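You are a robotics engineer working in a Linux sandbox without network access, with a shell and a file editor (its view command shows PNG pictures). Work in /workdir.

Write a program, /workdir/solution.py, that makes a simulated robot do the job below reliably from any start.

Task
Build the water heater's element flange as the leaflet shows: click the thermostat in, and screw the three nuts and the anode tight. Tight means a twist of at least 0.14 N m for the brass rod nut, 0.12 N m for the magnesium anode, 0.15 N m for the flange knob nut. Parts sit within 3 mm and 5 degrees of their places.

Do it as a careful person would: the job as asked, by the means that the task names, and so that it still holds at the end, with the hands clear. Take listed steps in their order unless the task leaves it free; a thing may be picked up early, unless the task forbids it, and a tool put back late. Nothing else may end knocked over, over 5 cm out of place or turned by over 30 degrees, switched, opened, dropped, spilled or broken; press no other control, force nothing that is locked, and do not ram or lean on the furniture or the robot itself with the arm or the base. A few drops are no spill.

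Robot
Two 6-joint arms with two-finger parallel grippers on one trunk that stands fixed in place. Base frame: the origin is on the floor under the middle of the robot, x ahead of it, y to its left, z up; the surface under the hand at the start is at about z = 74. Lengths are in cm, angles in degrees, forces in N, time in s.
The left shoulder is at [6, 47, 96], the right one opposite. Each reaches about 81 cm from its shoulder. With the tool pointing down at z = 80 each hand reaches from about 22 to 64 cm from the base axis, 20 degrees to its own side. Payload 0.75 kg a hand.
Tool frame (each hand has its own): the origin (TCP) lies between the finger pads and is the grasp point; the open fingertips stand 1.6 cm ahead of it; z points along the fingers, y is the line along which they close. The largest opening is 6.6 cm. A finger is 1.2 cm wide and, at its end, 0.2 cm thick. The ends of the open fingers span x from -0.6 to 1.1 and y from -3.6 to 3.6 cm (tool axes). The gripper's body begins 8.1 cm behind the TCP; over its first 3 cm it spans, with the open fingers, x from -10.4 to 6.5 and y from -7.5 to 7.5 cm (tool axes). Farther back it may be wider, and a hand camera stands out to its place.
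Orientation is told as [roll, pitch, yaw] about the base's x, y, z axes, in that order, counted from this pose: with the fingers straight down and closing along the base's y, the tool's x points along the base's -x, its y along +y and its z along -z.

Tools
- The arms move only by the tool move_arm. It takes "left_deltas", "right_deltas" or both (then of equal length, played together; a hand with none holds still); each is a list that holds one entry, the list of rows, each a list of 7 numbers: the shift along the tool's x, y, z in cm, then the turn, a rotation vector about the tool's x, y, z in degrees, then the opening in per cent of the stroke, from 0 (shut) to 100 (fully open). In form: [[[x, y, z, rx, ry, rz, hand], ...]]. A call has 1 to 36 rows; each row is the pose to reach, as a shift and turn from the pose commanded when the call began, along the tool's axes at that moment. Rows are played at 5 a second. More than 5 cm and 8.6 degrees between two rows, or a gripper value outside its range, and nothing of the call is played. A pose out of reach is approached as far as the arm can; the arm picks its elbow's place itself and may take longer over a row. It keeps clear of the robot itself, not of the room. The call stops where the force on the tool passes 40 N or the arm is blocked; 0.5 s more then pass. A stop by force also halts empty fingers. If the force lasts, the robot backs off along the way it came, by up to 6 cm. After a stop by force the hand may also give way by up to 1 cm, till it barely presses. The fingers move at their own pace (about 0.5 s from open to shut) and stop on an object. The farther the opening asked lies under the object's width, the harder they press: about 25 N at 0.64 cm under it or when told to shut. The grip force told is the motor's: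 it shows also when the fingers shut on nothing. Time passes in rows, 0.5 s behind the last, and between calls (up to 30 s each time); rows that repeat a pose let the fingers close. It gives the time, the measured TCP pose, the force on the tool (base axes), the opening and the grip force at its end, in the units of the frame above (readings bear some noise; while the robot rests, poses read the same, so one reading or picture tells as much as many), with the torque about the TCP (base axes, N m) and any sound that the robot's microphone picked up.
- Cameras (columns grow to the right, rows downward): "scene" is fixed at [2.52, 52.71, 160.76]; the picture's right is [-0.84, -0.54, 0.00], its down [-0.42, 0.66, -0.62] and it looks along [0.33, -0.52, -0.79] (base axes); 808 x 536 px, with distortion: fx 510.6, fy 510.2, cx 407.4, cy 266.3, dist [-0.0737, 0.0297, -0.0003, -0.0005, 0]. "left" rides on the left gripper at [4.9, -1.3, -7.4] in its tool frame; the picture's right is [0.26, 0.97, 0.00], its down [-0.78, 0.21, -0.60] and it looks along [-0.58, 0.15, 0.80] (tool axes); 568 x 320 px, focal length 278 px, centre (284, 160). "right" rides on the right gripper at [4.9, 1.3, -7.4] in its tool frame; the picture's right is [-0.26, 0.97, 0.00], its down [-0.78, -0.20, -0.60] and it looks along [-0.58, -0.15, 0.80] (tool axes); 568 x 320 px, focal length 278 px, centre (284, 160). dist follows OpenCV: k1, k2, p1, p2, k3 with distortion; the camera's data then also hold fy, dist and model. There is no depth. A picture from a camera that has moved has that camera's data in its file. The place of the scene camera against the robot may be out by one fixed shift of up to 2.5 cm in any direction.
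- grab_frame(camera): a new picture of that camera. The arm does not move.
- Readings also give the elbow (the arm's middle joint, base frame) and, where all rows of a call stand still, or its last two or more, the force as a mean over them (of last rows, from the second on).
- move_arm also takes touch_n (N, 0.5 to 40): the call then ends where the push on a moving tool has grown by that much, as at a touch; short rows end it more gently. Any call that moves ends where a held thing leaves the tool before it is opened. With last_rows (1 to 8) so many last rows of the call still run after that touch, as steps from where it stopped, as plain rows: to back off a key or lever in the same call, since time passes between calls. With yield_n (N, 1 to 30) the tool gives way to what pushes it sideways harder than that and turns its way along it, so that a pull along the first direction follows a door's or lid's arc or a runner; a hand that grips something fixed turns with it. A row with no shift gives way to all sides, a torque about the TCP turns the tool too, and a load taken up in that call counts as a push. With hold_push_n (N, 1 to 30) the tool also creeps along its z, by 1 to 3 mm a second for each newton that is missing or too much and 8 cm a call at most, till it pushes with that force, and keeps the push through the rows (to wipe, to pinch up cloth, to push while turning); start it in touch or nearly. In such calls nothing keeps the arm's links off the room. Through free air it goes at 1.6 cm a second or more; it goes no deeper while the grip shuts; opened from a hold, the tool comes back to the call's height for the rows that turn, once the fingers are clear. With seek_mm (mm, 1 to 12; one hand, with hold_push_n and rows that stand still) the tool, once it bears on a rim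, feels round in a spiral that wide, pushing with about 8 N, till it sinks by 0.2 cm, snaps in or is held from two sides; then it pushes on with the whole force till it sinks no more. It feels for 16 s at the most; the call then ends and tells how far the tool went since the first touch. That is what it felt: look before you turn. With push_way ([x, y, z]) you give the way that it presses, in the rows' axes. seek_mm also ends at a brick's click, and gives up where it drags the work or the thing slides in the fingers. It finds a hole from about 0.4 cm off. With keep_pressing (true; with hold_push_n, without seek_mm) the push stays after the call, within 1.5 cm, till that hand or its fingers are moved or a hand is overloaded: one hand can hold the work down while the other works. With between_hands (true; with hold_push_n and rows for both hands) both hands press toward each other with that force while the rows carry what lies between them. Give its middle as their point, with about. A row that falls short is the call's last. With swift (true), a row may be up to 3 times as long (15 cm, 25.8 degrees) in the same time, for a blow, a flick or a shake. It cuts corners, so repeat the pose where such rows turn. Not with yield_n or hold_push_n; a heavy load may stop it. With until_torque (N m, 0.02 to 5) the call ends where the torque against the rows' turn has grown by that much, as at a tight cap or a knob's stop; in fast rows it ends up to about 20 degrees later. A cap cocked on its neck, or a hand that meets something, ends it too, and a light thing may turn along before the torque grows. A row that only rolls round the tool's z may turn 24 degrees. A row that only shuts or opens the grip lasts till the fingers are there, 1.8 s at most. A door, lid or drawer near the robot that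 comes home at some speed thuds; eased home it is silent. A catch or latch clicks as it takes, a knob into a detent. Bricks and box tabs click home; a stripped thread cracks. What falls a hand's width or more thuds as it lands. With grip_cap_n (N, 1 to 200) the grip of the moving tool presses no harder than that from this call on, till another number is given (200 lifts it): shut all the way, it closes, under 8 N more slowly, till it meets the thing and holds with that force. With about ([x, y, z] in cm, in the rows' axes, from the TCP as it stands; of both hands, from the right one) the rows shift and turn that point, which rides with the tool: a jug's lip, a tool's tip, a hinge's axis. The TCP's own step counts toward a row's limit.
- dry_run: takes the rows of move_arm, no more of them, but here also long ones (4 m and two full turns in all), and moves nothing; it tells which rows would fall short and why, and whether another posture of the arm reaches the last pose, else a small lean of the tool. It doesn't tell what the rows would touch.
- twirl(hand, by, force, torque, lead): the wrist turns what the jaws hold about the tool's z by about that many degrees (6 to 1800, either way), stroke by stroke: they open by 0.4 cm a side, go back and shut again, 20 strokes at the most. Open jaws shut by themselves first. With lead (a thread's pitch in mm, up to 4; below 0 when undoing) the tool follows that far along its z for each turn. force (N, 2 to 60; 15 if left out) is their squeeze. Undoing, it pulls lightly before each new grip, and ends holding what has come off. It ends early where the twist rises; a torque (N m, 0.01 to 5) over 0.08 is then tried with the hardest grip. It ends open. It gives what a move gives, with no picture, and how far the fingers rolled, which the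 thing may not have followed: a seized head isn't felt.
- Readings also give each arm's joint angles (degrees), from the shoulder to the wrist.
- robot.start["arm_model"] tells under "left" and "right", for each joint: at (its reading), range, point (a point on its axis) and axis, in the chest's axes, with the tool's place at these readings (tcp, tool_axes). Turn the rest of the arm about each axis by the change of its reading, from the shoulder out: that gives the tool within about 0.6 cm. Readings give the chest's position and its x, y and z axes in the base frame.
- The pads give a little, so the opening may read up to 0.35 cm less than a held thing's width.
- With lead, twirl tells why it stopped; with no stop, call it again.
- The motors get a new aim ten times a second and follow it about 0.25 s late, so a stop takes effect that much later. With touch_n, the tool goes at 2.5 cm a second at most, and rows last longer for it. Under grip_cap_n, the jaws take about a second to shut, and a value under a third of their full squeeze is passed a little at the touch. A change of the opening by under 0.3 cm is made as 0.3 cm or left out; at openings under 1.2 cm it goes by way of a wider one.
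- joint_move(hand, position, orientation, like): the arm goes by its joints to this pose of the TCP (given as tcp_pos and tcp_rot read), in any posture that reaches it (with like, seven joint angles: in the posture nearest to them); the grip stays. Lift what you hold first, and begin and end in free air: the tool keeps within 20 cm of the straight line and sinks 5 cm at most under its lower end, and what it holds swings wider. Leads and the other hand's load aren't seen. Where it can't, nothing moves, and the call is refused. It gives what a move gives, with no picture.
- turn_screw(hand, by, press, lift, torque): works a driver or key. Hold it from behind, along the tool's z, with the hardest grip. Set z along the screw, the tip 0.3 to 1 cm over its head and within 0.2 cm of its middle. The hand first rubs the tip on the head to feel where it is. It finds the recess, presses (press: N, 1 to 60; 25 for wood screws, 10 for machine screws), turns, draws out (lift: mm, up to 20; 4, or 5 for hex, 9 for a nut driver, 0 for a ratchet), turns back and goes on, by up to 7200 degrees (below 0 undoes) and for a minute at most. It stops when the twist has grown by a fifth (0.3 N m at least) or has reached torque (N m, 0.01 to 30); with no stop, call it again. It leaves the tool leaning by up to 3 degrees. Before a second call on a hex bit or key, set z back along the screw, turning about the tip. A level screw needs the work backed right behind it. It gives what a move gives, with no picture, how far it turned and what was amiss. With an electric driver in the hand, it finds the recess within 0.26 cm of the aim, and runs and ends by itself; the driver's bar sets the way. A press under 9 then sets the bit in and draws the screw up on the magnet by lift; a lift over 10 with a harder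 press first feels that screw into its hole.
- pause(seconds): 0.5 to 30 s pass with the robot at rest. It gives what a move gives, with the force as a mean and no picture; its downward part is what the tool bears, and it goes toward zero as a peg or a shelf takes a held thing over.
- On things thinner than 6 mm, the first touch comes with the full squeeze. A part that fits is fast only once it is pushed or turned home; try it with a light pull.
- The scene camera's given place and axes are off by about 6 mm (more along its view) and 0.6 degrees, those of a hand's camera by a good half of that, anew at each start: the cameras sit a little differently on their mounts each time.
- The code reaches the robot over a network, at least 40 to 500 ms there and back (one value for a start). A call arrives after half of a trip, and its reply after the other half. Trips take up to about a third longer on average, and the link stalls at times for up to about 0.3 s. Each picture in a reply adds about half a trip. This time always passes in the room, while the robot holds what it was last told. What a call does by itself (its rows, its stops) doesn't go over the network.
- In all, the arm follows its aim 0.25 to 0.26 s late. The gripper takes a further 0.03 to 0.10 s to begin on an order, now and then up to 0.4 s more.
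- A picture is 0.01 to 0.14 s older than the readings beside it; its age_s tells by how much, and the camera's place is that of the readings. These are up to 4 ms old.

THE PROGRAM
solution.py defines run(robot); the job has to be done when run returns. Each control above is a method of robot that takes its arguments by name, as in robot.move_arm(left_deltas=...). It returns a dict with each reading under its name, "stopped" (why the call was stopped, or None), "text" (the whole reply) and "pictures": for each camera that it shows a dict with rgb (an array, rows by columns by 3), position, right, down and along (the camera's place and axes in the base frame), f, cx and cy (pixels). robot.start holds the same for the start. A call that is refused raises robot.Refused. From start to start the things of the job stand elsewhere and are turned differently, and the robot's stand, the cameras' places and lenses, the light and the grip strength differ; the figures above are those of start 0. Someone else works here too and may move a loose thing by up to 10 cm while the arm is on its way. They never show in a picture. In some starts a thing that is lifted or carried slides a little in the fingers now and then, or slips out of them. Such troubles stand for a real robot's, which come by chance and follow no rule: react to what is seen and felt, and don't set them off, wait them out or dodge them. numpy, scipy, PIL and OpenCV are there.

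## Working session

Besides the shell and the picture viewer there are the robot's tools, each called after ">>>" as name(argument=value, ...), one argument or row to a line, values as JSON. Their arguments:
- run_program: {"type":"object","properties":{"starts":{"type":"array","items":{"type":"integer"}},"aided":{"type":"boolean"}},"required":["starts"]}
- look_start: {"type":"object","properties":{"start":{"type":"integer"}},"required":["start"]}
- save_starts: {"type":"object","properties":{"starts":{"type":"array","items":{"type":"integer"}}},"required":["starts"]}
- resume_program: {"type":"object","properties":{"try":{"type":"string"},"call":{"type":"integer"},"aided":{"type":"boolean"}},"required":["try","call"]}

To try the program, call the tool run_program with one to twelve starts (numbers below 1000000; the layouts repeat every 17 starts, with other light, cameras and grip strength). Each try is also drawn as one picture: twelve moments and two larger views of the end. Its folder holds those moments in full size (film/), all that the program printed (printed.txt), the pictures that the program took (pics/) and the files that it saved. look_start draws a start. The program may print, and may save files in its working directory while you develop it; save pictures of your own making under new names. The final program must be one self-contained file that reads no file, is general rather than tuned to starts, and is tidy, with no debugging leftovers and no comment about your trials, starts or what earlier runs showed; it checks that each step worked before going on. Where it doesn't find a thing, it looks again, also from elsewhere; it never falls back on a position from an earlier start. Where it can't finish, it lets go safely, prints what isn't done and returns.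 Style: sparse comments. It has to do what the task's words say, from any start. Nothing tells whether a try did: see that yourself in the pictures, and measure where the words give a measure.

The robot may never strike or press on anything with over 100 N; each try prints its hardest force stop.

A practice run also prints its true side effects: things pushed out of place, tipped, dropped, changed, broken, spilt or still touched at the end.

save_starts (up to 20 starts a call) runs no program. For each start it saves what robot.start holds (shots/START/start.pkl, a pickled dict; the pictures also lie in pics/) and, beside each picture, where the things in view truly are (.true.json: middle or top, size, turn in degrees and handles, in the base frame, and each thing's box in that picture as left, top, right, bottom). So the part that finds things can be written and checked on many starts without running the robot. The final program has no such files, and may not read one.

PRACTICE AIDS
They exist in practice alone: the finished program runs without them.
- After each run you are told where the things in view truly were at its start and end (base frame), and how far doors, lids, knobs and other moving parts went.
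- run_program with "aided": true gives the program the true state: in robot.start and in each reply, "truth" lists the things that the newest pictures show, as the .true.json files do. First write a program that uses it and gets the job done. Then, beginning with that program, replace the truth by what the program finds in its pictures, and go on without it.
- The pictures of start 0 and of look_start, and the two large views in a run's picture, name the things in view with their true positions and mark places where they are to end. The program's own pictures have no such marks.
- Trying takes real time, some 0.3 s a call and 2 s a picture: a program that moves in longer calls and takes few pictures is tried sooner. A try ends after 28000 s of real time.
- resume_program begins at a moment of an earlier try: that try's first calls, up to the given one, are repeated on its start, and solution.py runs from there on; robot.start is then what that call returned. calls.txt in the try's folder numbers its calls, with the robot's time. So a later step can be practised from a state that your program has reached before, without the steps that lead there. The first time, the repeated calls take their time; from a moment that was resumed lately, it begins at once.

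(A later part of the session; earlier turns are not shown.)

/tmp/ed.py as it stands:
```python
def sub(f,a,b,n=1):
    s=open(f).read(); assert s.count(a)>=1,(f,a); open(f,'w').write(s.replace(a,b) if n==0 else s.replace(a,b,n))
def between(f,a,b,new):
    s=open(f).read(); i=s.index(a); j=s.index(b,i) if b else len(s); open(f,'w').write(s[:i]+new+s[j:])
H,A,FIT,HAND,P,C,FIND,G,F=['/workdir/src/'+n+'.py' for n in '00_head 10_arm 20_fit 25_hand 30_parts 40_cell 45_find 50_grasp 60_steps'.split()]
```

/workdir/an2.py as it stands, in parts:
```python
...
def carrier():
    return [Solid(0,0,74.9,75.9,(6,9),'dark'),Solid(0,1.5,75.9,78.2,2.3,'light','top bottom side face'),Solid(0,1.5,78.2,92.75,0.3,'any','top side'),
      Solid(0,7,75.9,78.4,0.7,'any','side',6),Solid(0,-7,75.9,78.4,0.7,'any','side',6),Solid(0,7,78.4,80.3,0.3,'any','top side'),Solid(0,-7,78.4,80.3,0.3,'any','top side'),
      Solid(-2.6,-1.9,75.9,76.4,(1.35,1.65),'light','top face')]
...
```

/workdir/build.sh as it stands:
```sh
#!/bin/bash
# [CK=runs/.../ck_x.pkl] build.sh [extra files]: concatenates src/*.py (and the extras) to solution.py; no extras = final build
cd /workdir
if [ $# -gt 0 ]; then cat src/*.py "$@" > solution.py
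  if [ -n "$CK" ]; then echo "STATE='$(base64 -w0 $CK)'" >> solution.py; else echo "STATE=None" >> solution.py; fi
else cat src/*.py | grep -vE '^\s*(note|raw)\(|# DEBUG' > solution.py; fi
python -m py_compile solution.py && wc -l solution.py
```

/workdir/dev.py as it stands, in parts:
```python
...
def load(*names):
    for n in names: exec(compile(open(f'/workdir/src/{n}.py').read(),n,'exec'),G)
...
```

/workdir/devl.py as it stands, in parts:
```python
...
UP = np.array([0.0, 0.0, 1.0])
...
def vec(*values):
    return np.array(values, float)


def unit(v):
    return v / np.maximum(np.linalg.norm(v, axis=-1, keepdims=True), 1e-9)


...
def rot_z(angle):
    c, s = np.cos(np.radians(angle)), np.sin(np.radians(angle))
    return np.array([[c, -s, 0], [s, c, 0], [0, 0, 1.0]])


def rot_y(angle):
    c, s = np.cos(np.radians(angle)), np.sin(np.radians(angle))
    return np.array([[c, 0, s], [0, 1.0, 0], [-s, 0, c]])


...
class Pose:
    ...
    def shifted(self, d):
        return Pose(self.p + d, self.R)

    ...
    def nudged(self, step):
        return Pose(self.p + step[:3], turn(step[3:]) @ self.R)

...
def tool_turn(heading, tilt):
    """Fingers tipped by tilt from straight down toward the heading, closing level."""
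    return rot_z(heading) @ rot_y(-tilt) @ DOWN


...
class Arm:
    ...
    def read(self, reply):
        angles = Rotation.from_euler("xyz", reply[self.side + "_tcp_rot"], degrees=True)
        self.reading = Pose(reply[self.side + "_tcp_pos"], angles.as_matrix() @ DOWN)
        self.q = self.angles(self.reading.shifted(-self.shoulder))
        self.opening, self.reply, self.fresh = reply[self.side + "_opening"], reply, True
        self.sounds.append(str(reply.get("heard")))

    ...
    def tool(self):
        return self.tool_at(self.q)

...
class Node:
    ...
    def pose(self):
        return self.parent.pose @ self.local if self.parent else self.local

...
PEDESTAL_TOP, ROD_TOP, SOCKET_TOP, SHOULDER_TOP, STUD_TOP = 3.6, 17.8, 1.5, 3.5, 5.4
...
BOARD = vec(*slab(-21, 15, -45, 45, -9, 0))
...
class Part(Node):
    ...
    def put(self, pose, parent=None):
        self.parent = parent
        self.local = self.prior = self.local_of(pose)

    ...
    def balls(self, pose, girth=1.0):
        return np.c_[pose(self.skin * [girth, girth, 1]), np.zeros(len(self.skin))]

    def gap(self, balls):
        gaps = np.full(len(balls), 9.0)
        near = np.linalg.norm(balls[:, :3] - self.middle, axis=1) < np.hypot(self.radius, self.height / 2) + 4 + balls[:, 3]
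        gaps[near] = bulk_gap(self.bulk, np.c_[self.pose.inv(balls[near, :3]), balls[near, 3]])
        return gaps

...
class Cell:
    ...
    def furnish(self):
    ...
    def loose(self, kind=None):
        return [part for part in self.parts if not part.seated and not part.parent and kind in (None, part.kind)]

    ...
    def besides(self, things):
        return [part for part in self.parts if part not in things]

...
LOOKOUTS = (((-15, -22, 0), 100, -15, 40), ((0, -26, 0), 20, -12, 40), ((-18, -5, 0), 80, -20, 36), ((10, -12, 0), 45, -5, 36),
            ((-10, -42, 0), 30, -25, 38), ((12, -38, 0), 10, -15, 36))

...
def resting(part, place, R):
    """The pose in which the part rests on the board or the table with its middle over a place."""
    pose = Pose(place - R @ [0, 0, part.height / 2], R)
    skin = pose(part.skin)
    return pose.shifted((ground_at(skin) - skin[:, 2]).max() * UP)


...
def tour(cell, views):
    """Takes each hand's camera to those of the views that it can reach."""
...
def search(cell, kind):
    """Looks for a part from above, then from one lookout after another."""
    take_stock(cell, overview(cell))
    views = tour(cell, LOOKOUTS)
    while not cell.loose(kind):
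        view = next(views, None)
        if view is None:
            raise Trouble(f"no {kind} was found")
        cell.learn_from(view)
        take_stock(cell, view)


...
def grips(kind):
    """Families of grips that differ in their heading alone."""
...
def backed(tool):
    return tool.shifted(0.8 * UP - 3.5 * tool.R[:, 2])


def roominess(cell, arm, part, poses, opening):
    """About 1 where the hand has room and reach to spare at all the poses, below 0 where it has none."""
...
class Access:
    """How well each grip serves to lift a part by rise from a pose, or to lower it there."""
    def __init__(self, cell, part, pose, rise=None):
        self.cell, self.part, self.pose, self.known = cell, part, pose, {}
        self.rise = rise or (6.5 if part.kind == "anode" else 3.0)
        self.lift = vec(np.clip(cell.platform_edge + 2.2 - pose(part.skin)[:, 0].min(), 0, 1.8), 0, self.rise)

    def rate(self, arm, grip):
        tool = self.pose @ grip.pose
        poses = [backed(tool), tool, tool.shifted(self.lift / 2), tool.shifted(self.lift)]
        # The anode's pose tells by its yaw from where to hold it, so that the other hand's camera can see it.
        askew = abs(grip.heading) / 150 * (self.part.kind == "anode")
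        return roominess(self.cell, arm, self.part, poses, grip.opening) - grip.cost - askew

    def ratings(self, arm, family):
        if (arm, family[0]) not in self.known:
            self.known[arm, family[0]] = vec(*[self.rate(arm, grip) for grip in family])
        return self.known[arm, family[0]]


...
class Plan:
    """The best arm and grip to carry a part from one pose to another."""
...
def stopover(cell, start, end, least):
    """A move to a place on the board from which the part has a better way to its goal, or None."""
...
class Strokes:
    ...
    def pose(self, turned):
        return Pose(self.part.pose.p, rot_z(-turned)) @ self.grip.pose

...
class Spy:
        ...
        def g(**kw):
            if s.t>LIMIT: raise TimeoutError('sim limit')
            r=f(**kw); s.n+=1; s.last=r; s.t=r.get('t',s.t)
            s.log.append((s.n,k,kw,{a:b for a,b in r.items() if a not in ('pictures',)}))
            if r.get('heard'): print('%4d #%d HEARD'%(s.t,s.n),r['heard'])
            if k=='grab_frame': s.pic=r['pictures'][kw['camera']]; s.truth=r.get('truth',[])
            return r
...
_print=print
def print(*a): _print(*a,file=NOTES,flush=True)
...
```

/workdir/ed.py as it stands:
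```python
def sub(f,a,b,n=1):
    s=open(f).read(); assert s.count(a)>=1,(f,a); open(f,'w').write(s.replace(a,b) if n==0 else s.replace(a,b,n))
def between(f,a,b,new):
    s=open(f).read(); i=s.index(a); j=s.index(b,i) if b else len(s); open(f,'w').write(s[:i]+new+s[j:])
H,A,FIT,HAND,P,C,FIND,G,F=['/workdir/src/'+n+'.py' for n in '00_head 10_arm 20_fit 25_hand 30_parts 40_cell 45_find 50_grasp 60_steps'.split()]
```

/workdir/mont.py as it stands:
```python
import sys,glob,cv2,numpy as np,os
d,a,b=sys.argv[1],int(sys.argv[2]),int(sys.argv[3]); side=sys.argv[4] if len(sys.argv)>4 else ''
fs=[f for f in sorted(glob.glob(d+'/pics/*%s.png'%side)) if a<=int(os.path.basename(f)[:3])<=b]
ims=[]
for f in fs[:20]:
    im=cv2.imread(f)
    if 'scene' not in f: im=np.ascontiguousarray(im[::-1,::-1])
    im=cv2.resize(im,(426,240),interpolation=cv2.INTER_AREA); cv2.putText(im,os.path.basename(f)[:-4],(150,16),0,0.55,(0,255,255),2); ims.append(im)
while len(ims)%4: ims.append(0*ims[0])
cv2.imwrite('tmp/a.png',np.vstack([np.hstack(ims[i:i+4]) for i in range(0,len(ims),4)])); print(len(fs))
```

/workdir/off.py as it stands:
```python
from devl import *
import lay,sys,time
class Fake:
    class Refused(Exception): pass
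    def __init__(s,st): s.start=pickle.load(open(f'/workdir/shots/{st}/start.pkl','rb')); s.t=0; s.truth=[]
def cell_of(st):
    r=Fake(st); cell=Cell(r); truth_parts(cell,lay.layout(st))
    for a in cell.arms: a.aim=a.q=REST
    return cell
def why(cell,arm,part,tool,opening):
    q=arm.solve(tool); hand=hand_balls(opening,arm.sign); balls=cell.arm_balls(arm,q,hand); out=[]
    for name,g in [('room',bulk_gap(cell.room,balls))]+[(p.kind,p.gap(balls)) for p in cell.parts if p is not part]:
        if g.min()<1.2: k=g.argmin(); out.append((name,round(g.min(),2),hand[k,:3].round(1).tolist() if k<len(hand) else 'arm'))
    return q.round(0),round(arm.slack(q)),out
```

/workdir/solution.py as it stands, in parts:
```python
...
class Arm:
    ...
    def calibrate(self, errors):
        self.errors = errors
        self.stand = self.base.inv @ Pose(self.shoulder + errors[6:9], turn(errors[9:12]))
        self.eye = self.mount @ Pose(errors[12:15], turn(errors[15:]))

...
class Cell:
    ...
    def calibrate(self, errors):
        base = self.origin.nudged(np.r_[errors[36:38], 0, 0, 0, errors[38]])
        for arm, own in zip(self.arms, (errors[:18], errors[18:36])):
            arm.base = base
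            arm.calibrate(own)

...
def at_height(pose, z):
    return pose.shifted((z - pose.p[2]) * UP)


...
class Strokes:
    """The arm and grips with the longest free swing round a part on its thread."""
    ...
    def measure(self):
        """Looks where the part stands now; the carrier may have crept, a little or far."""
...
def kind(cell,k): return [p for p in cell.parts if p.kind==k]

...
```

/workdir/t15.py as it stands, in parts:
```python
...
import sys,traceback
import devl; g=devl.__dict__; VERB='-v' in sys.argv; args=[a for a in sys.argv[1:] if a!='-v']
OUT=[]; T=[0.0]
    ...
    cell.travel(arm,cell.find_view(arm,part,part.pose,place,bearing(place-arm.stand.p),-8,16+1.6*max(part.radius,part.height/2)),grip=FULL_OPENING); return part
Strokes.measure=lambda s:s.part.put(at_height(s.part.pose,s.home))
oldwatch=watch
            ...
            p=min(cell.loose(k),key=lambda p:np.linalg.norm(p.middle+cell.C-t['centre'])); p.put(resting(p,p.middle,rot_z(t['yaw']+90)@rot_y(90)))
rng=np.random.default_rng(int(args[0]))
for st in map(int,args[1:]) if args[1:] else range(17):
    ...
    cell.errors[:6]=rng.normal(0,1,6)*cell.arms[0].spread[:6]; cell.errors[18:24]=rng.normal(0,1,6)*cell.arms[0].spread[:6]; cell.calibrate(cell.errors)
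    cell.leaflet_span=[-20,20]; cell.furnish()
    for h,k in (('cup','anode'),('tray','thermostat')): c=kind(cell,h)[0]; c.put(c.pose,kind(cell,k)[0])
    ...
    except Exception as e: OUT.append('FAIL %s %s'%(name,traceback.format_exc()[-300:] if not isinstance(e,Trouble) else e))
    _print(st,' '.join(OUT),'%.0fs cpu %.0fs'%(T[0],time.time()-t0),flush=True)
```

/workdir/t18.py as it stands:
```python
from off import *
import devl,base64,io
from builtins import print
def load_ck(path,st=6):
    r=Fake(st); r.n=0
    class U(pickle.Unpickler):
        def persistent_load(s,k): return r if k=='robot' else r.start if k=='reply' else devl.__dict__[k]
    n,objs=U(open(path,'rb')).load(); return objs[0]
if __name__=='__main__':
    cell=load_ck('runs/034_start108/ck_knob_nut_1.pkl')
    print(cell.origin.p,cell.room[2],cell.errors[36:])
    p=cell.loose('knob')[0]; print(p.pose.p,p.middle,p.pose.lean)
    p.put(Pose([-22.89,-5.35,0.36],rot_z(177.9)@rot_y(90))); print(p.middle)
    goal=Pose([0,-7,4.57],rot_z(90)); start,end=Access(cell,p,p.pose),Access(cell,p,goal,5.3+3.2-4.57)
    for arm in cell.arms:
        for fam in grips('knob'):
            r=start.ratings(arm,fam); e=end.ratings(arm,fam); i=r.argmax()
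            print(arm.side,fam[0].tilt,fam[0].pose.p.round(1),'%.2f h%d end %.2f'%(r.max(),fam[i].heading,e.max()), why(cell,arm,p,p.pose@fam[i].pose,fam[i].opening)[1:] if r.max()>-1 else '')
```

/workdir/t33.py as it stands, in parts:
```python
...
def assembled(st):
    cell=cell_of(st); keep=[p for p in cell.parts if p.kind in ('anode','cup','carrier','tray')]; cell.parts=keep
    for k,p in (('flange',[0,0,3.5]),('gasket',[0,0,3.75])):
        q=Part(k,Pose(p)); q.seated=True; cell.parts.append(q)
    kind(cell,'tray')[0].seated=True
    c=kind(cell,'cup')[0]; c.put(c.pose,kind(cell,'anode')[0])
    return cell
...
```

```bash
cd /workdir && python - <<'E'
from ed import *
sub(FIND,'''            ((-10, -42, 0), 30, -25, 38), ((12, -38, 0), 10, -15, 36))''','''            ((9, -1, 0), 90, 10, 36), ((-10, -42, 0), 30, -25, 38), ((12, -38, 0), 10, -15, 36))''')
sub(FIND,'''    views = tour(cell, LOOKOUTS)
''','''    views = tour(cell, [(point, heading - swing, tilt + swing, distance)
                        for swing in (0, 12) for point, heading, tilt, distance in LOOKOUTS])
''')
sub(G,'''        self.lift = vec(np.clip(cell.platform_edge + 2.2 - pose(part.skin)[:, 0].min(), 0, 1.8), 0, self.rise)
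''','''        # The lift slants away from what overhangs the part: the robot's platform, or the flange in its place.
        skin = pose(part.skin)
        self.lift = vec(np.clip(cell.platform_edge + 2.2 - skin[:, 0].min(), 0, 1.8), 0, self.rise)
        for roof in cell.parts:
            if roof.kind == "flange" and roof.seated and skin[:, 2].max() < SHOULDER_TOP:
                outward = (skin - roof.pose.p) * [1, 1, 0]
                self.lift += unit(outward.mean(0)) * np.clip(3 * (roof.radius + 0.4 - np.linalg.norm(outward, axis=1).min()), 0, 5)
''')
sub(G,'poses = [backed(tool), tool, tool.shifted(self.lift / 2)','poses = [backed(tool), tool.shifted(0.9 * UP), tool, tool.shifted(self.lift / 2)')
E
./build.sh x_tools.py x_full.py && cp solution.py devl.py && cat > t35.py <<'E'
from t33 import *
st=int(sys.argv[1]); cell=assembled(st); cell.leaflet_span=[-24,26]; cell.furnish()
k=Part('knob',Pose()); cell.parts.append(k); goal=Pose([0,-7,4.57],rot_z(90)); end=Access(cell,k,goal,5.3+3.2-4.57)
ys=(12,10.5,8,6,4,2,0,-2,-4,-6,-8,-10.5,-12); print('     ',' '.join('%5.0f'%y for y in ys))
for x in (14,12,10.5,9.7,9,8.3,7.7,4,0,-4,-7.7,-8.3,-9,-10):
    row=[]
    for y in ys:
        k.put(Pose([x,y,0]))
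        if min(p.gap(k.balls(k.pose)).min() for p in cell.parts if p is not k)<0.15: row.append('    #'); continue
        start=Access(cell,k,k.pose); p=Plan(start,end,0.1); s='%s%.2f'%(p.arm.side[0],p.score) if p.arm else '    -'
        if not p.arm:
            m=stopover(cell,start,end,0.1); s='S%.2f'%m.score if m else '    -'
        row.append(s)
    print('%5.1f'%x,' '.join(row),flush=True)
E
time (timeout 550 python t35.py 7 > tmp/o0.txt 2>&1 & timeout 550 python t35.py 3 > tmp/o1.txt 2>&1; wait); cat tmp/o0.txt tmp/o1.txt
```

```text
2230 solution.py
         12    10     8     6     4     2     0    -2    -4    -6    -8   -10   -12
 14.0 S0.90 S0.85 S0.77 S0.70 S0.63 S0.42     -     - r0.42 r0.56 r0.66 r0.69 r0.76
 12.0 S0.90 S0.90 S0.86 S0.74 S0.55     -     -     - r0.33 r0.64 r0.72 r0.78 r0.82
 10.5 S0.90 S0.90 S0.89 S0.75 S0.11     -     -     - r0.12 r0.61 r0.74 r0.85 r0.90
  9.7 S0.90 S0.90 S0.90 S0.65     -     -     -     -     - r0.55 r0.77 r0.89 r0.90
  9.0 S0.90 S0.90 S0.90 S0.51     -     -     -     -     - r0.37 r0.81 r0.91 r0.91
  8.3 S0.90 S0.90 S0.84     -     -     -     -     -     -     - r0.80 r0.91 r0.91
  7.7 S0.90 S0.90 S0.84     -     -     -     -     -     -     - r0.74 r0.87 r0.91
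  4.0 S0.89 S0.90     #     #     #     #     #     #     #     #     # r0.90 r0.90
  0.0 S0.89 S0.89     #     #     #     #     #     #     #     #     # r0.90 r0.90
 -4.0 S0.89 S0.89     #     #     #     #     #     #     #     #     # r0.89 r0.89
 -7.7 r0.63 r0.64 r0.52 S0.83 S0.69     -     -     - r0.68 r0.89 r0.89 r0.89 r0.89
 -8.3 r0.65 r0.70 r0.68 S0.88 S0.82 r0.33 r0.48 r0.54 r0.89 r0.89 r0.89 r0.89 r0.89
 -9.0 r0.68 r0.72 r0.79 r0.70 r0.52 r0.67 r0.90 r0.90 r0.89 r0.89 r0.89 r0.89 r0.89
-10.0 r0.71 r0.75 r0.84 r0.87 r0.91 r0.90 r0.90 r0.90 r0.89 r0.89 r0.89 r0.89 r0.89
         12    10     8     6     4     2     0    -2    -4    -6    -8   -10   -12
 14.0 S0.71 S0.66 S0.54 S0.43 S0.19     -     -     -     -     - r0.26 r0.41 r0.49
 12.0 S0.72 S0.74 S0.69 S0.49     -     -     -     -     - r0.24 r0.41 r0.57 r0.65
 10.5 S0.81 S0.76 S0.68 S0.46     -     -     -     -     - r0.26 r0.55 r0.67 r0.72
  9.7 S0.86 S0.81 S0.73 S0.36     -     -     -     -     -     - r0.54 r0.72 r0.72
  9.0 S0.90 S0.85 S0.73 S0.14     -     -     -     -     -     - r0.59 r0.69 r0.76
  8.3 S0.90 S0.89 S0.68     -     -     -     -     -     -     - r0.51 r0.73 r0.78
  7.7 S0.91 S0.91 S0.60     -     -     -     -     -     -     - r0.40 r0.73 r0.78
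  4.0 S0.90 S0.90     #     #     #     #     #     #     #     #     # r0.84 r0.93
  0.0 S0.90 S0.90     #     #     #     #     #     #     #     #     # r0.90 r0.90
 -4.0 S0.89 S0.89     #     #     #     #     #     #     #     #     # r0.90 r0.90
 -7.7 r0.37 r0.42 r0.30 S0.84 S0.59     -     -     - r0.64 r0.90 r0.90 r0.89 r0.89
 -8.3 r0.40 r0.49 r0.50 S0.89 S0.82 S0.53 r0.45 r0.54 r0.90 r0.90 r0.90 r0.89 r0.89
 -9.0 r0.43 r0.56 r0.64 r0.55 r0.32 r0.51 r0.80 r0.90 r0.90 r0.90 r0.89 r0.89 r0.89
-10.0 r0.48 r0.61 r0.71 r0.79 r0.82 r0.83 r0.91 r0.90 r0.90 r0.90 r0.89 r0.89 r0.89
real	1m36.822s
user	3m10.546s
sys	0m0.106s
```

```bash
cd /workdir && sed -n '/===== knob nut 1/,/===== knob nut 2/p' runs/036_start126/notes.txt | grep -E "inspect|seen|plan|pre|TROUBLE" | cut -c1-170; cat > an60.py <<'E'
# mover events: a thing that jumps while no hand is near it
import sys,pickle,glob,numpy as np
for d in sorted(sum([glob.glob(a) for a in sys.argv[1:]],[])):
    try: L=pickle.load(open(d+'/log.pkl','rb'))
    except Exception: continue
    first={}; known=[]; out=[]; C=None; hands=[]
    for n,k,kw,r in L:
        hands+= [np.array(r[s+'_tcp_pos']) for s in ('left','right') if r.get(s+'_opening',6)<5.5]
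        for t in r.get('truth') or []:
            c=np.array(t['centre'])
            if 'carrier' in t['name'] and C is None: C=c
            if any(w in t['name'] for w in ('board','leaflet','carrier')): continue
            if not any(nm==t['name'] and np.linalg.norm(c-p)<1.5 for nm,p in known):
                if r['t']>100 and (not hands or np.linalg.norm((np.array(hands)-c)[:,:2],axis=1).min()>(6 if 'gasket' in t['name'] else 3)):
                    prev=[p for nm,p in known if nm==t['name'] and np.linalg.norm(p-c)<11]
                    if prev: out.append('%s t%d %s<-%s'%(t['name'].split()[-2:],r['t'],(c-C)[:2].round(1),(prev[0]-C)[:2].round(1)))
                known.append((t['name'],c))
    print(d[5:],out)
E
python an60.py 'runs/03[2346]_*' | grep -v "\[\]$"; ls -d runs/03[2346]_* | wc -l
```

```text
 837 #426/146 inspect knob right 0.76 err [ 0.03 -0.03 -0.16] yaw -0.0/37.0 lean 0.0/0 [10.93 -9.33 -0.16]
 837 #426/147 seen 0.76 err [ 0.03 -0.03 -0.16] yaw -0.0/37.0 lean 0.0/0 [10.93 -9.33 -0.16]
 837 #426/147 plan knob 0.77 right 40 34 40.00 [-12.7   6.    0. ]
 845 #429/148 pre 0.62 err [ 0.    0.   -0.13] yaw -0.0/37.0 lean 0.0/0
 883 #445/151 inspect knob left 0.75 err [-0.07  0.06  0.01] yaw 0.0/36.0 lean 0.0/0 [-12.87   6.36   0.01]
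 883 #445/152 seen 0.75 err [-0.07  0.06  0.01] yaw 0.0/36.0 lean 0.0/0 [-12.87   6.36   0.01]
 883 #445/152 plan knob 0.89 left 40 42 -70.00 [0.   7.   4.57]
 892 #448/153 pre 0.59 err [-0.13 -0.18 -0.01] yaw 0.0/36.0 lean 0.0/0
18Traceback (most recent call last):
  File "/workdir/an60.py", line 16, in <module>
    if prev: out.append('%s t%d %s<-%s'%(t['name'].split()[-2:],r['t'],(c-C)[:2].round(1),(prev[0]-C)[:2].round(1)))
                                                                        ~^~
TypeError: unsupported operand type(s) for -: 'float' and 'NoneType'
```

```bash
cd /workdir && python - <<'E'
s=open('an60.py').read()
s=s.replace("if 'carrier' in t['name'] and C is None: C=c","if 'board' in t['name'] and C is None: C=c+[3,0,0]\n            if 'carrier' in t['name'] and C is None: C=c").replace("if prev: out","if prev and C is not None: out")
open('an60.py','w').write(s)
E
python an60.py 'runs/02[5-9]_*' 'runs/03[012346]_*' | grep -v "\[\]$" | cut -c1-260; ls -d runs/02[5-9]_*/log.pkl runs/03[012346]_*/log.pkl | wc -l; grep -l "not where it was" runs/*/notes.txt | tr '\n' ' '; python mont.py runs/035_start126 440 480
```

```text
69
runs/028_start62/notes.txt runs/029_start75/notes.txt runs/030_start85/notes.txt runs/030_start87/notes.txt runs/030_start90/notes.txt runs/030_start91/notes.txt runs/030_start99/notes.txt runs/034_start102/notes.txt runs/034_start107/notes.txt runs/034_start112/notes.txt 17Traceback (most recent call last):
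  File "/workdir/an60.py", line 15, in <module>
    if r['t']>100 and (not hands or np.linalg.norm((np.array(hands)-c)[:,:2],axis=1).min()>(6 if 'gasket' in t['name'] else 3)):
       ~^^^^^
KeyError: 't'
```

View /workdir/tmp/a.png

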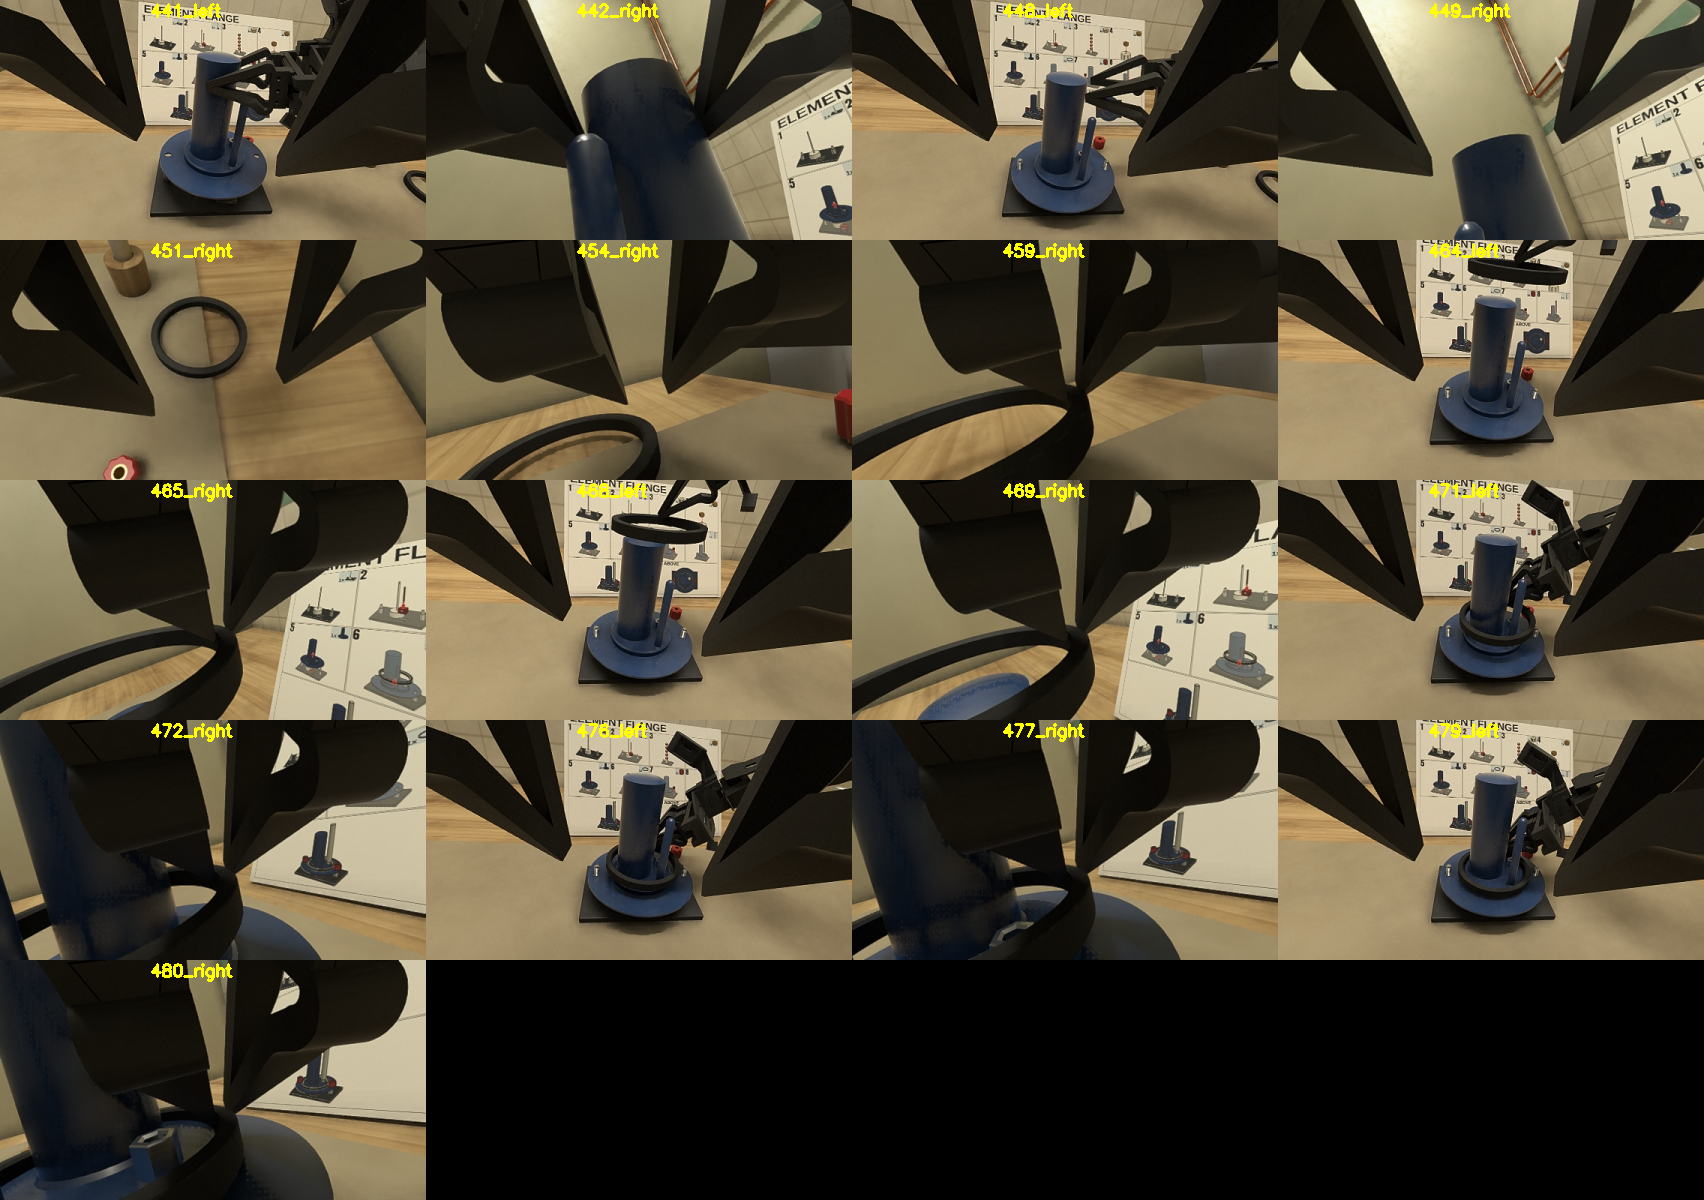

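```bash
cd /workdir && for f in $(grep -l "not where it was" runs/*/notes.txt); do echo $f; grep -B3 -A6 "TROUBLE.*not where it was" $f | grep -E " (seen|inspect|pre) " | head -4 | sed -E 's/yaw.*lean [^ ]*//' | cut -c1-130; done; python mont.py runs/035_start126 481 503
```

```text
runs/028_start62/notes.txt
 447 #242/81 pre 0.13 err [-0.6   9.11 -0.06] 
 455 #246/82 inspect block left
 469 #251/83 inspect block left 0.65 err [-0.02  0.07 -0.07]  [-16.12  26.67  -0.07]
 469 #251/84 seen 0.65 err [-0.02  0.07 -0.07]  [-16.12  26.67  -0.07]
runs/029_start75/notes.txt
 194 #119/35 pre 0.00 err [ 0.15 -8.06 -0.01] 
 204 #123/36 inspect knob right
 214 #127/37 inspect knob left 0.80 err [-0.12 -0.03 -0.01]  [-13.62   2.77  -0.01]
 214 #127/38 seen 0.80 err [-0.12 -0.03 -0.01]  [-13.62   2.77  -0.01]
runs/030_start85/notes.txt
 465 #220/75 pre 0.13 err [2.96 2.01 0.01] 
 474 #224/76 inspect nut left
 478 #226/77 inspect nut left 0.81 err [-0.03  0.02  0.  ]  [-2.23 23.62  0.  ]
 478 #226/78 seen 0.81 err [-0.03  0.02  0.  ]  [-2.23 23.62  0.  ]
runs/030_start87/notes.txt
 430 #234/79 pre 0.00 err [ 3.26 -5.12 -0.01] 
 438 #238/80 inspect nut left
 451 #243/81 inspect nut left 0.80 err [ 0.03 -0.04 -0.14]  [ 8.53 38.96 -0.14]
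 451 #243/82 seen 0.80 err [ 0.03 -0.04 -0.14]  [ 8.53 38.96 -0.14]
runs/030_start90/notes.txt
 224 #132/39 pre 0.17 err [ 8.35  2.59 -0.01] 
 231 #136/41 inspect block left 0.54 err [-0.1   0.05 -0.02]  [ 3.5  32.16 -0.02]
 231 #136/42 seen 0.54 err [-0.1   0.05 -0.02]  [ 3.5  32.16 -0.02]
 238 #139/43 pre 0.72 err [ 0.11  0.25 -0.18] 
runs/030_start91/notes.txt
 499 #232/73 pre 0.08 err [-1.87  5.95 -0.13] 
 508 #236/74 inspect block left
 511 #238/74 inspect block left
 516 #240/75 inspect block left 0.59 err [ 0.01  0.13 -0.09]  [-15.69  31.23  -0.09]
runs/030_start99/notes.txt
 865 #460/156 pre 0.06 err [ 0.04 -8.29 -0.03] 
 868 #463/158 inspect knob right 0.55 err [-0.12 -0.15  0.08]  [-22.55 -28.35   0.38]
 873 #465/159 inspect knob right 0.47 err [ 0.03 -0.25  0.09]  [-22.41 -28.45   0.39]
 873 #465/160 seen 0.47 err [ 0.03 -0.25  0.09]  [-22.41 -28.45   0.39]
runs/034_start102/notes.txt
 831 #518/190 pre 0.00 err [-3.19 -7.76  0.  ] 
 841 #522/191 inspect knob right
 865 #533/192 inspect knob right 0.79 err [ 0.21 -0.09 -0.01]  [-15.18  -8.99  -0.01]
 865 #533/193 seen 0.79 err [ 0.21 -0.09 -0.01]  [-15.18  -8.99  -0.01]
runs/034_start107/notes.txt
 350 #205/69 pre 0.06 err [-4.23  7.41 -0.1 ] 
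 357 #209/70 inspect block left
 360 #211/71 inspect block left 0.72 err [ 0.04  0.02 -0.09]  [ 0.44 32.32 -0.09]
 360 #211/72 seen 0.72 err [ 0.04  0.02 -0.09]  [ 0.44 32.32 -0.09]
runs/034_start112/notes.txt
 812 #462/160 pre 0.04 err [-6.57 -8.14 -0.05] 
 815 #465/162 inspect knob right 0.71 err [-0.02 -0.11 -0.05]  [-16.12 -34.61  -0.05]
 815 #465/163 seen 0.71 err [-0.02 -0.11 -0.05]  [-16.12 -34.61  -0.05]
 825 #468/164 pre 0.66 err [-0.05 -0.03 -0.07] 
7
```

View /workdir/tmp/a.png

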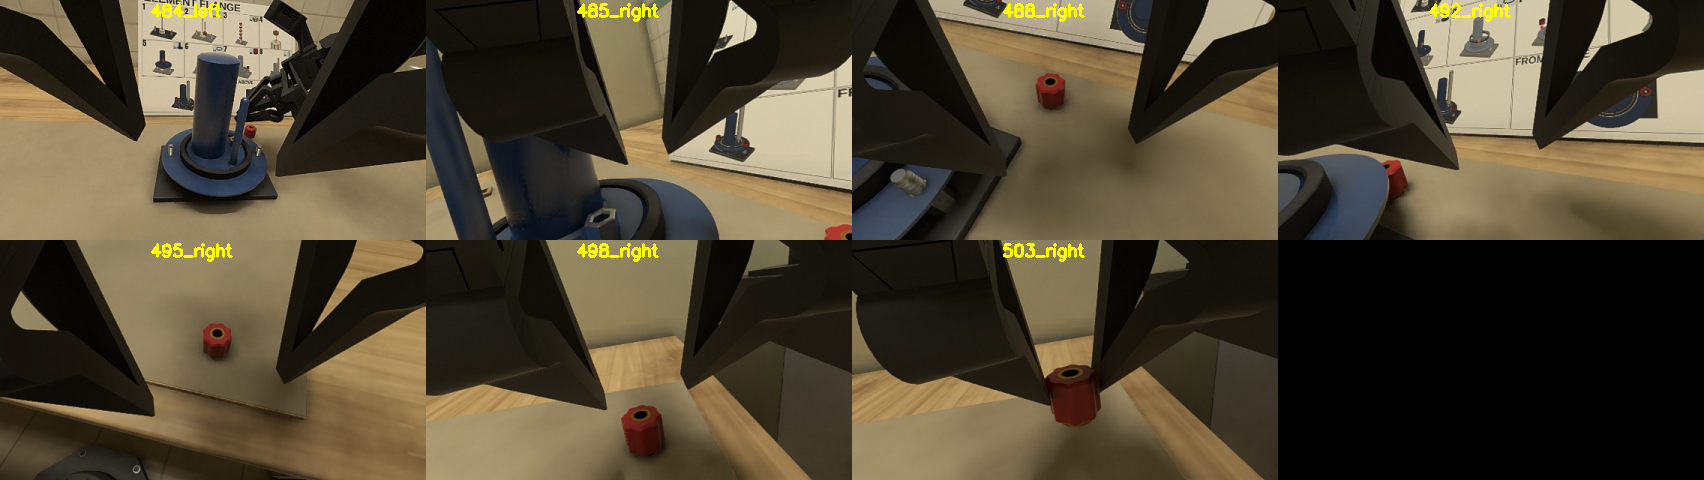

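```bash
cd /workdir && cat > t36.py <<'E'
from t33 import *
st=int(sys.argv[1]); cell=assembled(st); cell.leaflet_span=[-24,26]; cell.furnish()
k=Part('knob',Pose()); cell.parts.append(k); others=cell.besides([k])
@functools.lru_cache(None)
def liftable(x,y):
    a=Access(cell,k,Pose([x,y,0])); return max(a.ratings(arm,f).max() for arm in cell.arms for f in grips('knob') if f[0].tilt<60 and f[0].cost<0.16)
def shove(p):
    best=(0,None)
    for length in (3,5,7):
      for arm in cell.arms:
        for d in range(40,121,10):
            way=rot_z(arm.sign*d)[:,0]; end=p+way*length
            if end[0]>13.9 or min(o.gap(k.balls(Pose(p+way*length*s))).min() for o in others for s in (0.3,0.6,1))<0.05: continue
            for aside,tilt in itertools.product((0,-12,-24),(40,50,60,70)):
                R=tool_turn(arm.sign*(d+aside),tilt); start=Pose(p-way*1.9+UP*1.2-R@vec(0.3,0,1.6),R)
                r=roominess(cell,arm,k,[backed(start),start,start.shifted(way*length/2),start.shifted(way*(length+0.7))],1.0)
                if r>best[0]:
                    s=min(r,liftable(round(end[0]),round(end[1])))
                    if s>best[0]: best=(s,length,arm.side[0],d,aside,tilt)
    return best
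print(st,cell.C)
for x in (13.5,12,10.5,9,7.8):
    row=[]
    for y in (4,2,0,-2,-4):
        k.put(Pose([x,y,0])); l=liftable(x,y)
        if l>0.15: row.append('      ok %.2f      '%l); continue
        b=shove(vec(x,y,0)); row.append('%.2f %d%s %3d %3d %2d'%b if b[1] else '        -        ')
    print('%5.1f'%x,' | '.join(row),flush=True)
E
time (timeout 550 sh -c "python t36.py 7; python t36.py 3" > tmp/o0.txt 2>&1 & timeout 550 python t36.py 0 > tmp/o1.txt 2>&1; wait); cat tmp/o1.txt tmp/o0.txt
```

```text
0 [43.5  2.5 74.9]
 13.5       ok 0.86       |       ok 0.76       |       ok 0.33       |       ok 0.55       |       ok 0.71      
 12.0       ok 0.85       | 0.40 5l  70   0 50 | 0.15 3l  90 -12 40 | 0.54 3r  60   0 40 |       ok 0.67      
 10.5       ok 0.26       |         -         |         -         |         -         |       ok 0.26      
  9.0         -         |         -         |         -         |         -         |         -        
  7.8         -         |         -         |         -         |         -         |         -        
7 [48.5  2.5 74.9]
 13.5       ok 0.66       |       ok 0.43       |         -         |         -         |       ok 0.43      
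 12.0       ok 0.55       |         -         |         -         |         -         |       ok 0.33      
 10.5         -         |         -         |         -         |         -         |         -        
  9.0         -         |         -         |         -         |         -         |         -        
  7.8         -         |         -         |         -         |         -         |         -        
3 [53.5  2.5 74.9]
 13.5       ok 0.24       |         -         |         -         |         -         |         -        
 12.0         -         |         -         |         -         |         -         |         -        
 10.5         -         |         -         |         -         |         -         |         -        
  9.0         -         |         -         |         -         |         -         |         -        
  7.8         -         |         -         |         -         |         -         |         -        
real	0m24.380s
user	0m48.026s
sys	0m0.080s
```

```bash
cd /workdir && python - <<'E'
s=open('t15.py').read()
a=s.index('rng=np.random')
s=s[:a]+'''
oldfetch=fetch; RES=[]
def fetch(cell,kind,goal,entry):
    if kind in ('block','nut','knob','gasket'):
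        part=min(cell.loose(kind),key=lambda p:np.linalg.norm(p.middle-goal.p)); pose=part.pose; n=0
        end=Access(cell,part,goal,entry+3.2-goal.p[2])
        for _ in range(200):
            p=part.middle*[1,1,0]+rot_z(rng.uniform(0,360))[:,0]*rng.uniform(5,10)
            if not (np.abs(p[:2]-BOARD[:2])<BOARD[2:4]-1).all(): continue
            q=resting(part,p,pose.R); b=np.r_[part.balls(q),part.balls(q,0.5)]
            if min(o.gap(b).min() for o in cell.besides([part]))<0.8: continue
            part.put(q); start=Access(cell,part,q); end.known={}
            ok=max(start.ratings(arm,f).max() for arm in cell.arms for f in grips(kind)[:5])>0.3
            if not ok: ok=bool(Plan(start,end,0.1).arm or stopover(cell,start,end,0.1))
            if not ok and any(np.linalg.norm(a.pose.p-part.middle)<10 for a in cell.loose('anode')): ok='anode'
            RES.append((kind,ok))
            if ok is not True and ok is not np.True_: _print('   ',kind,p[:2].round(1),ok,flush=True)
            part.put(pose); n+=1
            if n==(8 if kind=='knob' else 4): break
    return oldfetch(cell,kind,goal,entry)
g['fetch']=fetch
'''+s[a:].replace("_print(st,' '.join(OUT),","_print(st,[o for o in OUT if '!!' in o or 'FAIL' in o],len(RES),")
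open('t37.py','w').write(s)
E
time (timeout 570 python t37.py 1 0 1 2 3 4 5 6 7 8 > tmp/o0.txt 2>&1 & timeout 570 python t37.py 2 9 10 11 12 13 14 15 16 > tmp/o1.txt 2>&1; wait); cat tmp/o0.txt tmp/o1.txt | cut -c1-200
```

```text
0 [] 44 783s cpu 39s
    nut [ 8.4 -2.3] False
1 [] 88 734s cpu 36s
2 [] 132 772s cpu 49s
3 [] 176 882s cpu 77s
4 [] 220 778s cpu 45s
5 [] 264 718s cpu 40s
6 [] 308 756s cpu 66s
    knob [10.9 -3. ] False
    knob [10.6 -1.5] False
7 [] 352 782s cpu 46s
    knob [ 11.1 -30.6] anode
    knob [9.  2.3] False
9 [] 44 844s cpu 55s
    block [10.3 -8.9] False
10 [] 88 801s cpu 49s
11 [] 132 778s cpu 42s
12 [] 176 786s cpu 43s
13 [] 220 801s cpu 52s
14 [] 264 841s cpu 70s
15 [] 308 814s cpu 43s
16 [] 352 750s cpu 44s
real	9m30.008s
user	16m2.689s
sys	0m0.579s
```

```bash
cd /workdir && cat > t38.py <<'E'
from t18 import *
cell=load_ck('runs/036_start127/ck_knob_nut_1.pkl'); print(cell.leaflet_span, load_ck('runs/036_start127/ck_anode.pkl').leaflet_span, load_ck('runs/036_start127/ck_finding_the_carrier.pkl').leaflet_span)
p=cell.loose('knob')[0]; rng=np.random.default_rng(int(sys.argv[1]))
base=Pose([17.45,-24.4,0.36],rot_z(-6)@rot_y(90))
for low in (-17,-19,-21,-24,-32):
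    cell.leaflet_span=[low,32]; cell.furnish(); out=[]
    for n in range(4):
        p.put(base.nudged(np.r_[rng.normal(0,0.3,2),0,0,0,rng.normal(0,3)])); a=Access(cell,p,p.pose); arm=cell.arms[1]
        best=max(((a.ratings(arm,f).max(),i) for i,f in enumerate(grips('knob')))); f=grips('knob')[best[1]]; g=f[a.ratings(arm,f).argmax()]
        out.append('%.2f h%d t%d'%(best[0],g.heading,g.tilt))
    print(low,out,why(cell,arm,p,p.pose@g.pose,g.opening))
E
python t38.py 0
```

```text
[-17, 32] [-17, 32] [-17, 32]
-17 ['0.59 h0 t122', '0.59 h0 t122', '0.56 h0 t135', '0.61 h0 t122'] (array([ 23.,  54.,  67., -29.,  32.,  50.]), 15, [('room', np.float64(0.41), [0.7, 2.2, 1.6])])
-19 ['0.61 h0 t135', '0.59 h0 t122', '0.43 h0 t135', '0.57 h0 t122'] (array([ 23.,  55.,  64., -27.,  33.,  47.]), 14, [('room', np.float64(0.41), [0.7, 2.2, 1.6])])
-21 ['-1.00 h-180 t42', '-0.57 h10 t135', '-0.75 h10 t135', '-1.00 h-180 t42'] (array([ 14., 102.,  11., 143., 154., -47.]), -33, [('room', np.float64(-6.68), [-0.3, 0.0, -22.0]), ('anode', np.float64(-1.09), 'arm'), ('cup', np.float64(-2.44), 'arm')])
-24 ['-1.00 h-180 t42', '-1.00 h-180 t42', '-1.00 h-180 t42', '-1.00 h-180 t42'] (array([ 15., 102.,  11., 148., 156., -40.]), -35, [('room', np.float64(-6.61), [-0.3, 0.0, -22.0]), ('anode', np.float64(-0.45), [-2.3, 4.4, -9.6]), ('cup', np.float64(-1.44), 'arm')])
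-32 ['-1.00 h-180 t42', '-1.00 h-180 t42', '-1.00 h-180 t42', '-1.00 h-180 t42'] (array([ 13., 103.,  11., 141., 153., -50.]), -33, [('room', np.float64(-6.78), [-0.3, 0.0, -22.0]), ('anode', np.float64(-1.73), 'arm'), ('cup', np.float64(-3.08), 'arm')])
```

```bash
cd /workdir && sed -i 's/cell.leaflet_span=\[-20,20\]/cell.leaflet_span=[-18,20]/' t15.py && python - <<'E'
s=open('/workdir/t15.py').read()
s=s.replace("Strokes.measure=lambda s:s.part.put(at_height(s.part.pose,s.home))","""def measure(s):
    s.part.put(at_height(s.part.pose,s.home))
    if '-c' in sys.argv: s.cell.errors[36:]+=[-0.1,-0.03,-0.7]; s.cell.calibrate(s.cell.errors)
Strokes.measure=measure""").replace("if a!='-v']","if a[0]!='-']").replace("_print(st,' '.join(OUT),","_print(st,' '.join(OUT),cell.carrier.pose.p,round(cell.carrier.pose.yaw,1),kind(cell,'anode')[0].pose.p,")
open('/workdir/t15.py','w').write(s)
E
(timeout 500 python t15.py 1 8 3 -c > tmp/o0.txt 2>&1 & timeout 500 python t15.py 2 6 10 14 > tmp/o1.txt 2>&1; wait); cat tmp/o0.txt tmp/o1.txt; ./build.sh; cp solution.py tmp/final_v2.py; cp -r src tmp/src_v10
```

```text
8 tL0.54 bL0.89 bL0.90 bL0.89 bL0.89 bL0.85 nR0.92 /l-10,70 fR0.61 gR0.80 kL0.90 /l-40,70 kR0.58 kR0.60 /r130,70 aR0.88 [h89 w7 d23 vis1.00] /r90,100 [h40 w-2 d23 vis0.75] [-1.22 -0.29  0.  ] -8.4 [-0.48 -3.54  5.03] 766s cpu 23s
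3 tL0.89 tL0.67 bL0.89 bL0.89 bL0.90 bL0.84 bL0.88 nL0.90 /l-10,70 fR0.42 gR0.52 kL0.78 /l-30,70 aR0.92 aL0.92 kR0.85 aR0.92 [h0 w-57 d37 vis1.00] kR0.90 /r90,70 aR0.80 [h80 w-2 d23 vis0.92] /r90,90 [h45 w2 d23 vis0.97] [-1.22 -0.29  0.  ] -8.4 [-0.48 -3.54  5.03] 885s cpu 29s
6 tL0.86 tL0.82 bL0.89 bL0.84 bL0.89 bL0.89 bL0.75 nL0.89 /r90,70 fR0.49 gR0.85 kL0.88 /l-70,70 kR0.79 /r130,70 aR0.89 [h89 w7 d23 vis1.00] /l0,100 [h-49 w32 d23 vis0.97] [0. 0. 0.] 0.0 [ 1.2  -3.1   5.03] 785s cpu 25s
10 tL0.43 bL0.89 bR0.41 bL0.89 bL0.79 bL0.85 nL0.89 /l-10,70 fR0.67 fR0.74 gR0.82 kL0.89 /l-50,70 kR0.87 /r110,70 aR0.87 [h80 w8 d22 vis1.00] /r100,100 [h-1 w7 d23 vis0.94] [0. 0. 0.] 0.0 [ 1.2  -3.1   5.03] 801s cpu 30s
14 tL0.43 bL0.89 bL0.89 bL0.88 bL0.81 bL0.89 nR0.90 /l-10,70 fR0.69 fR0.73 gR0.85 kL0.90 /l-50,70 kR0.64 kR0.83 /r110,70 aR0.87 [h80 w8 d22 vis1.00] /r100,100 [h26 w7 d23 vis0.94] [0. 0. 0.] 0.0 [ 1.2  -3.1   5.03] 856s cpu 36s
2076 solution.py
```

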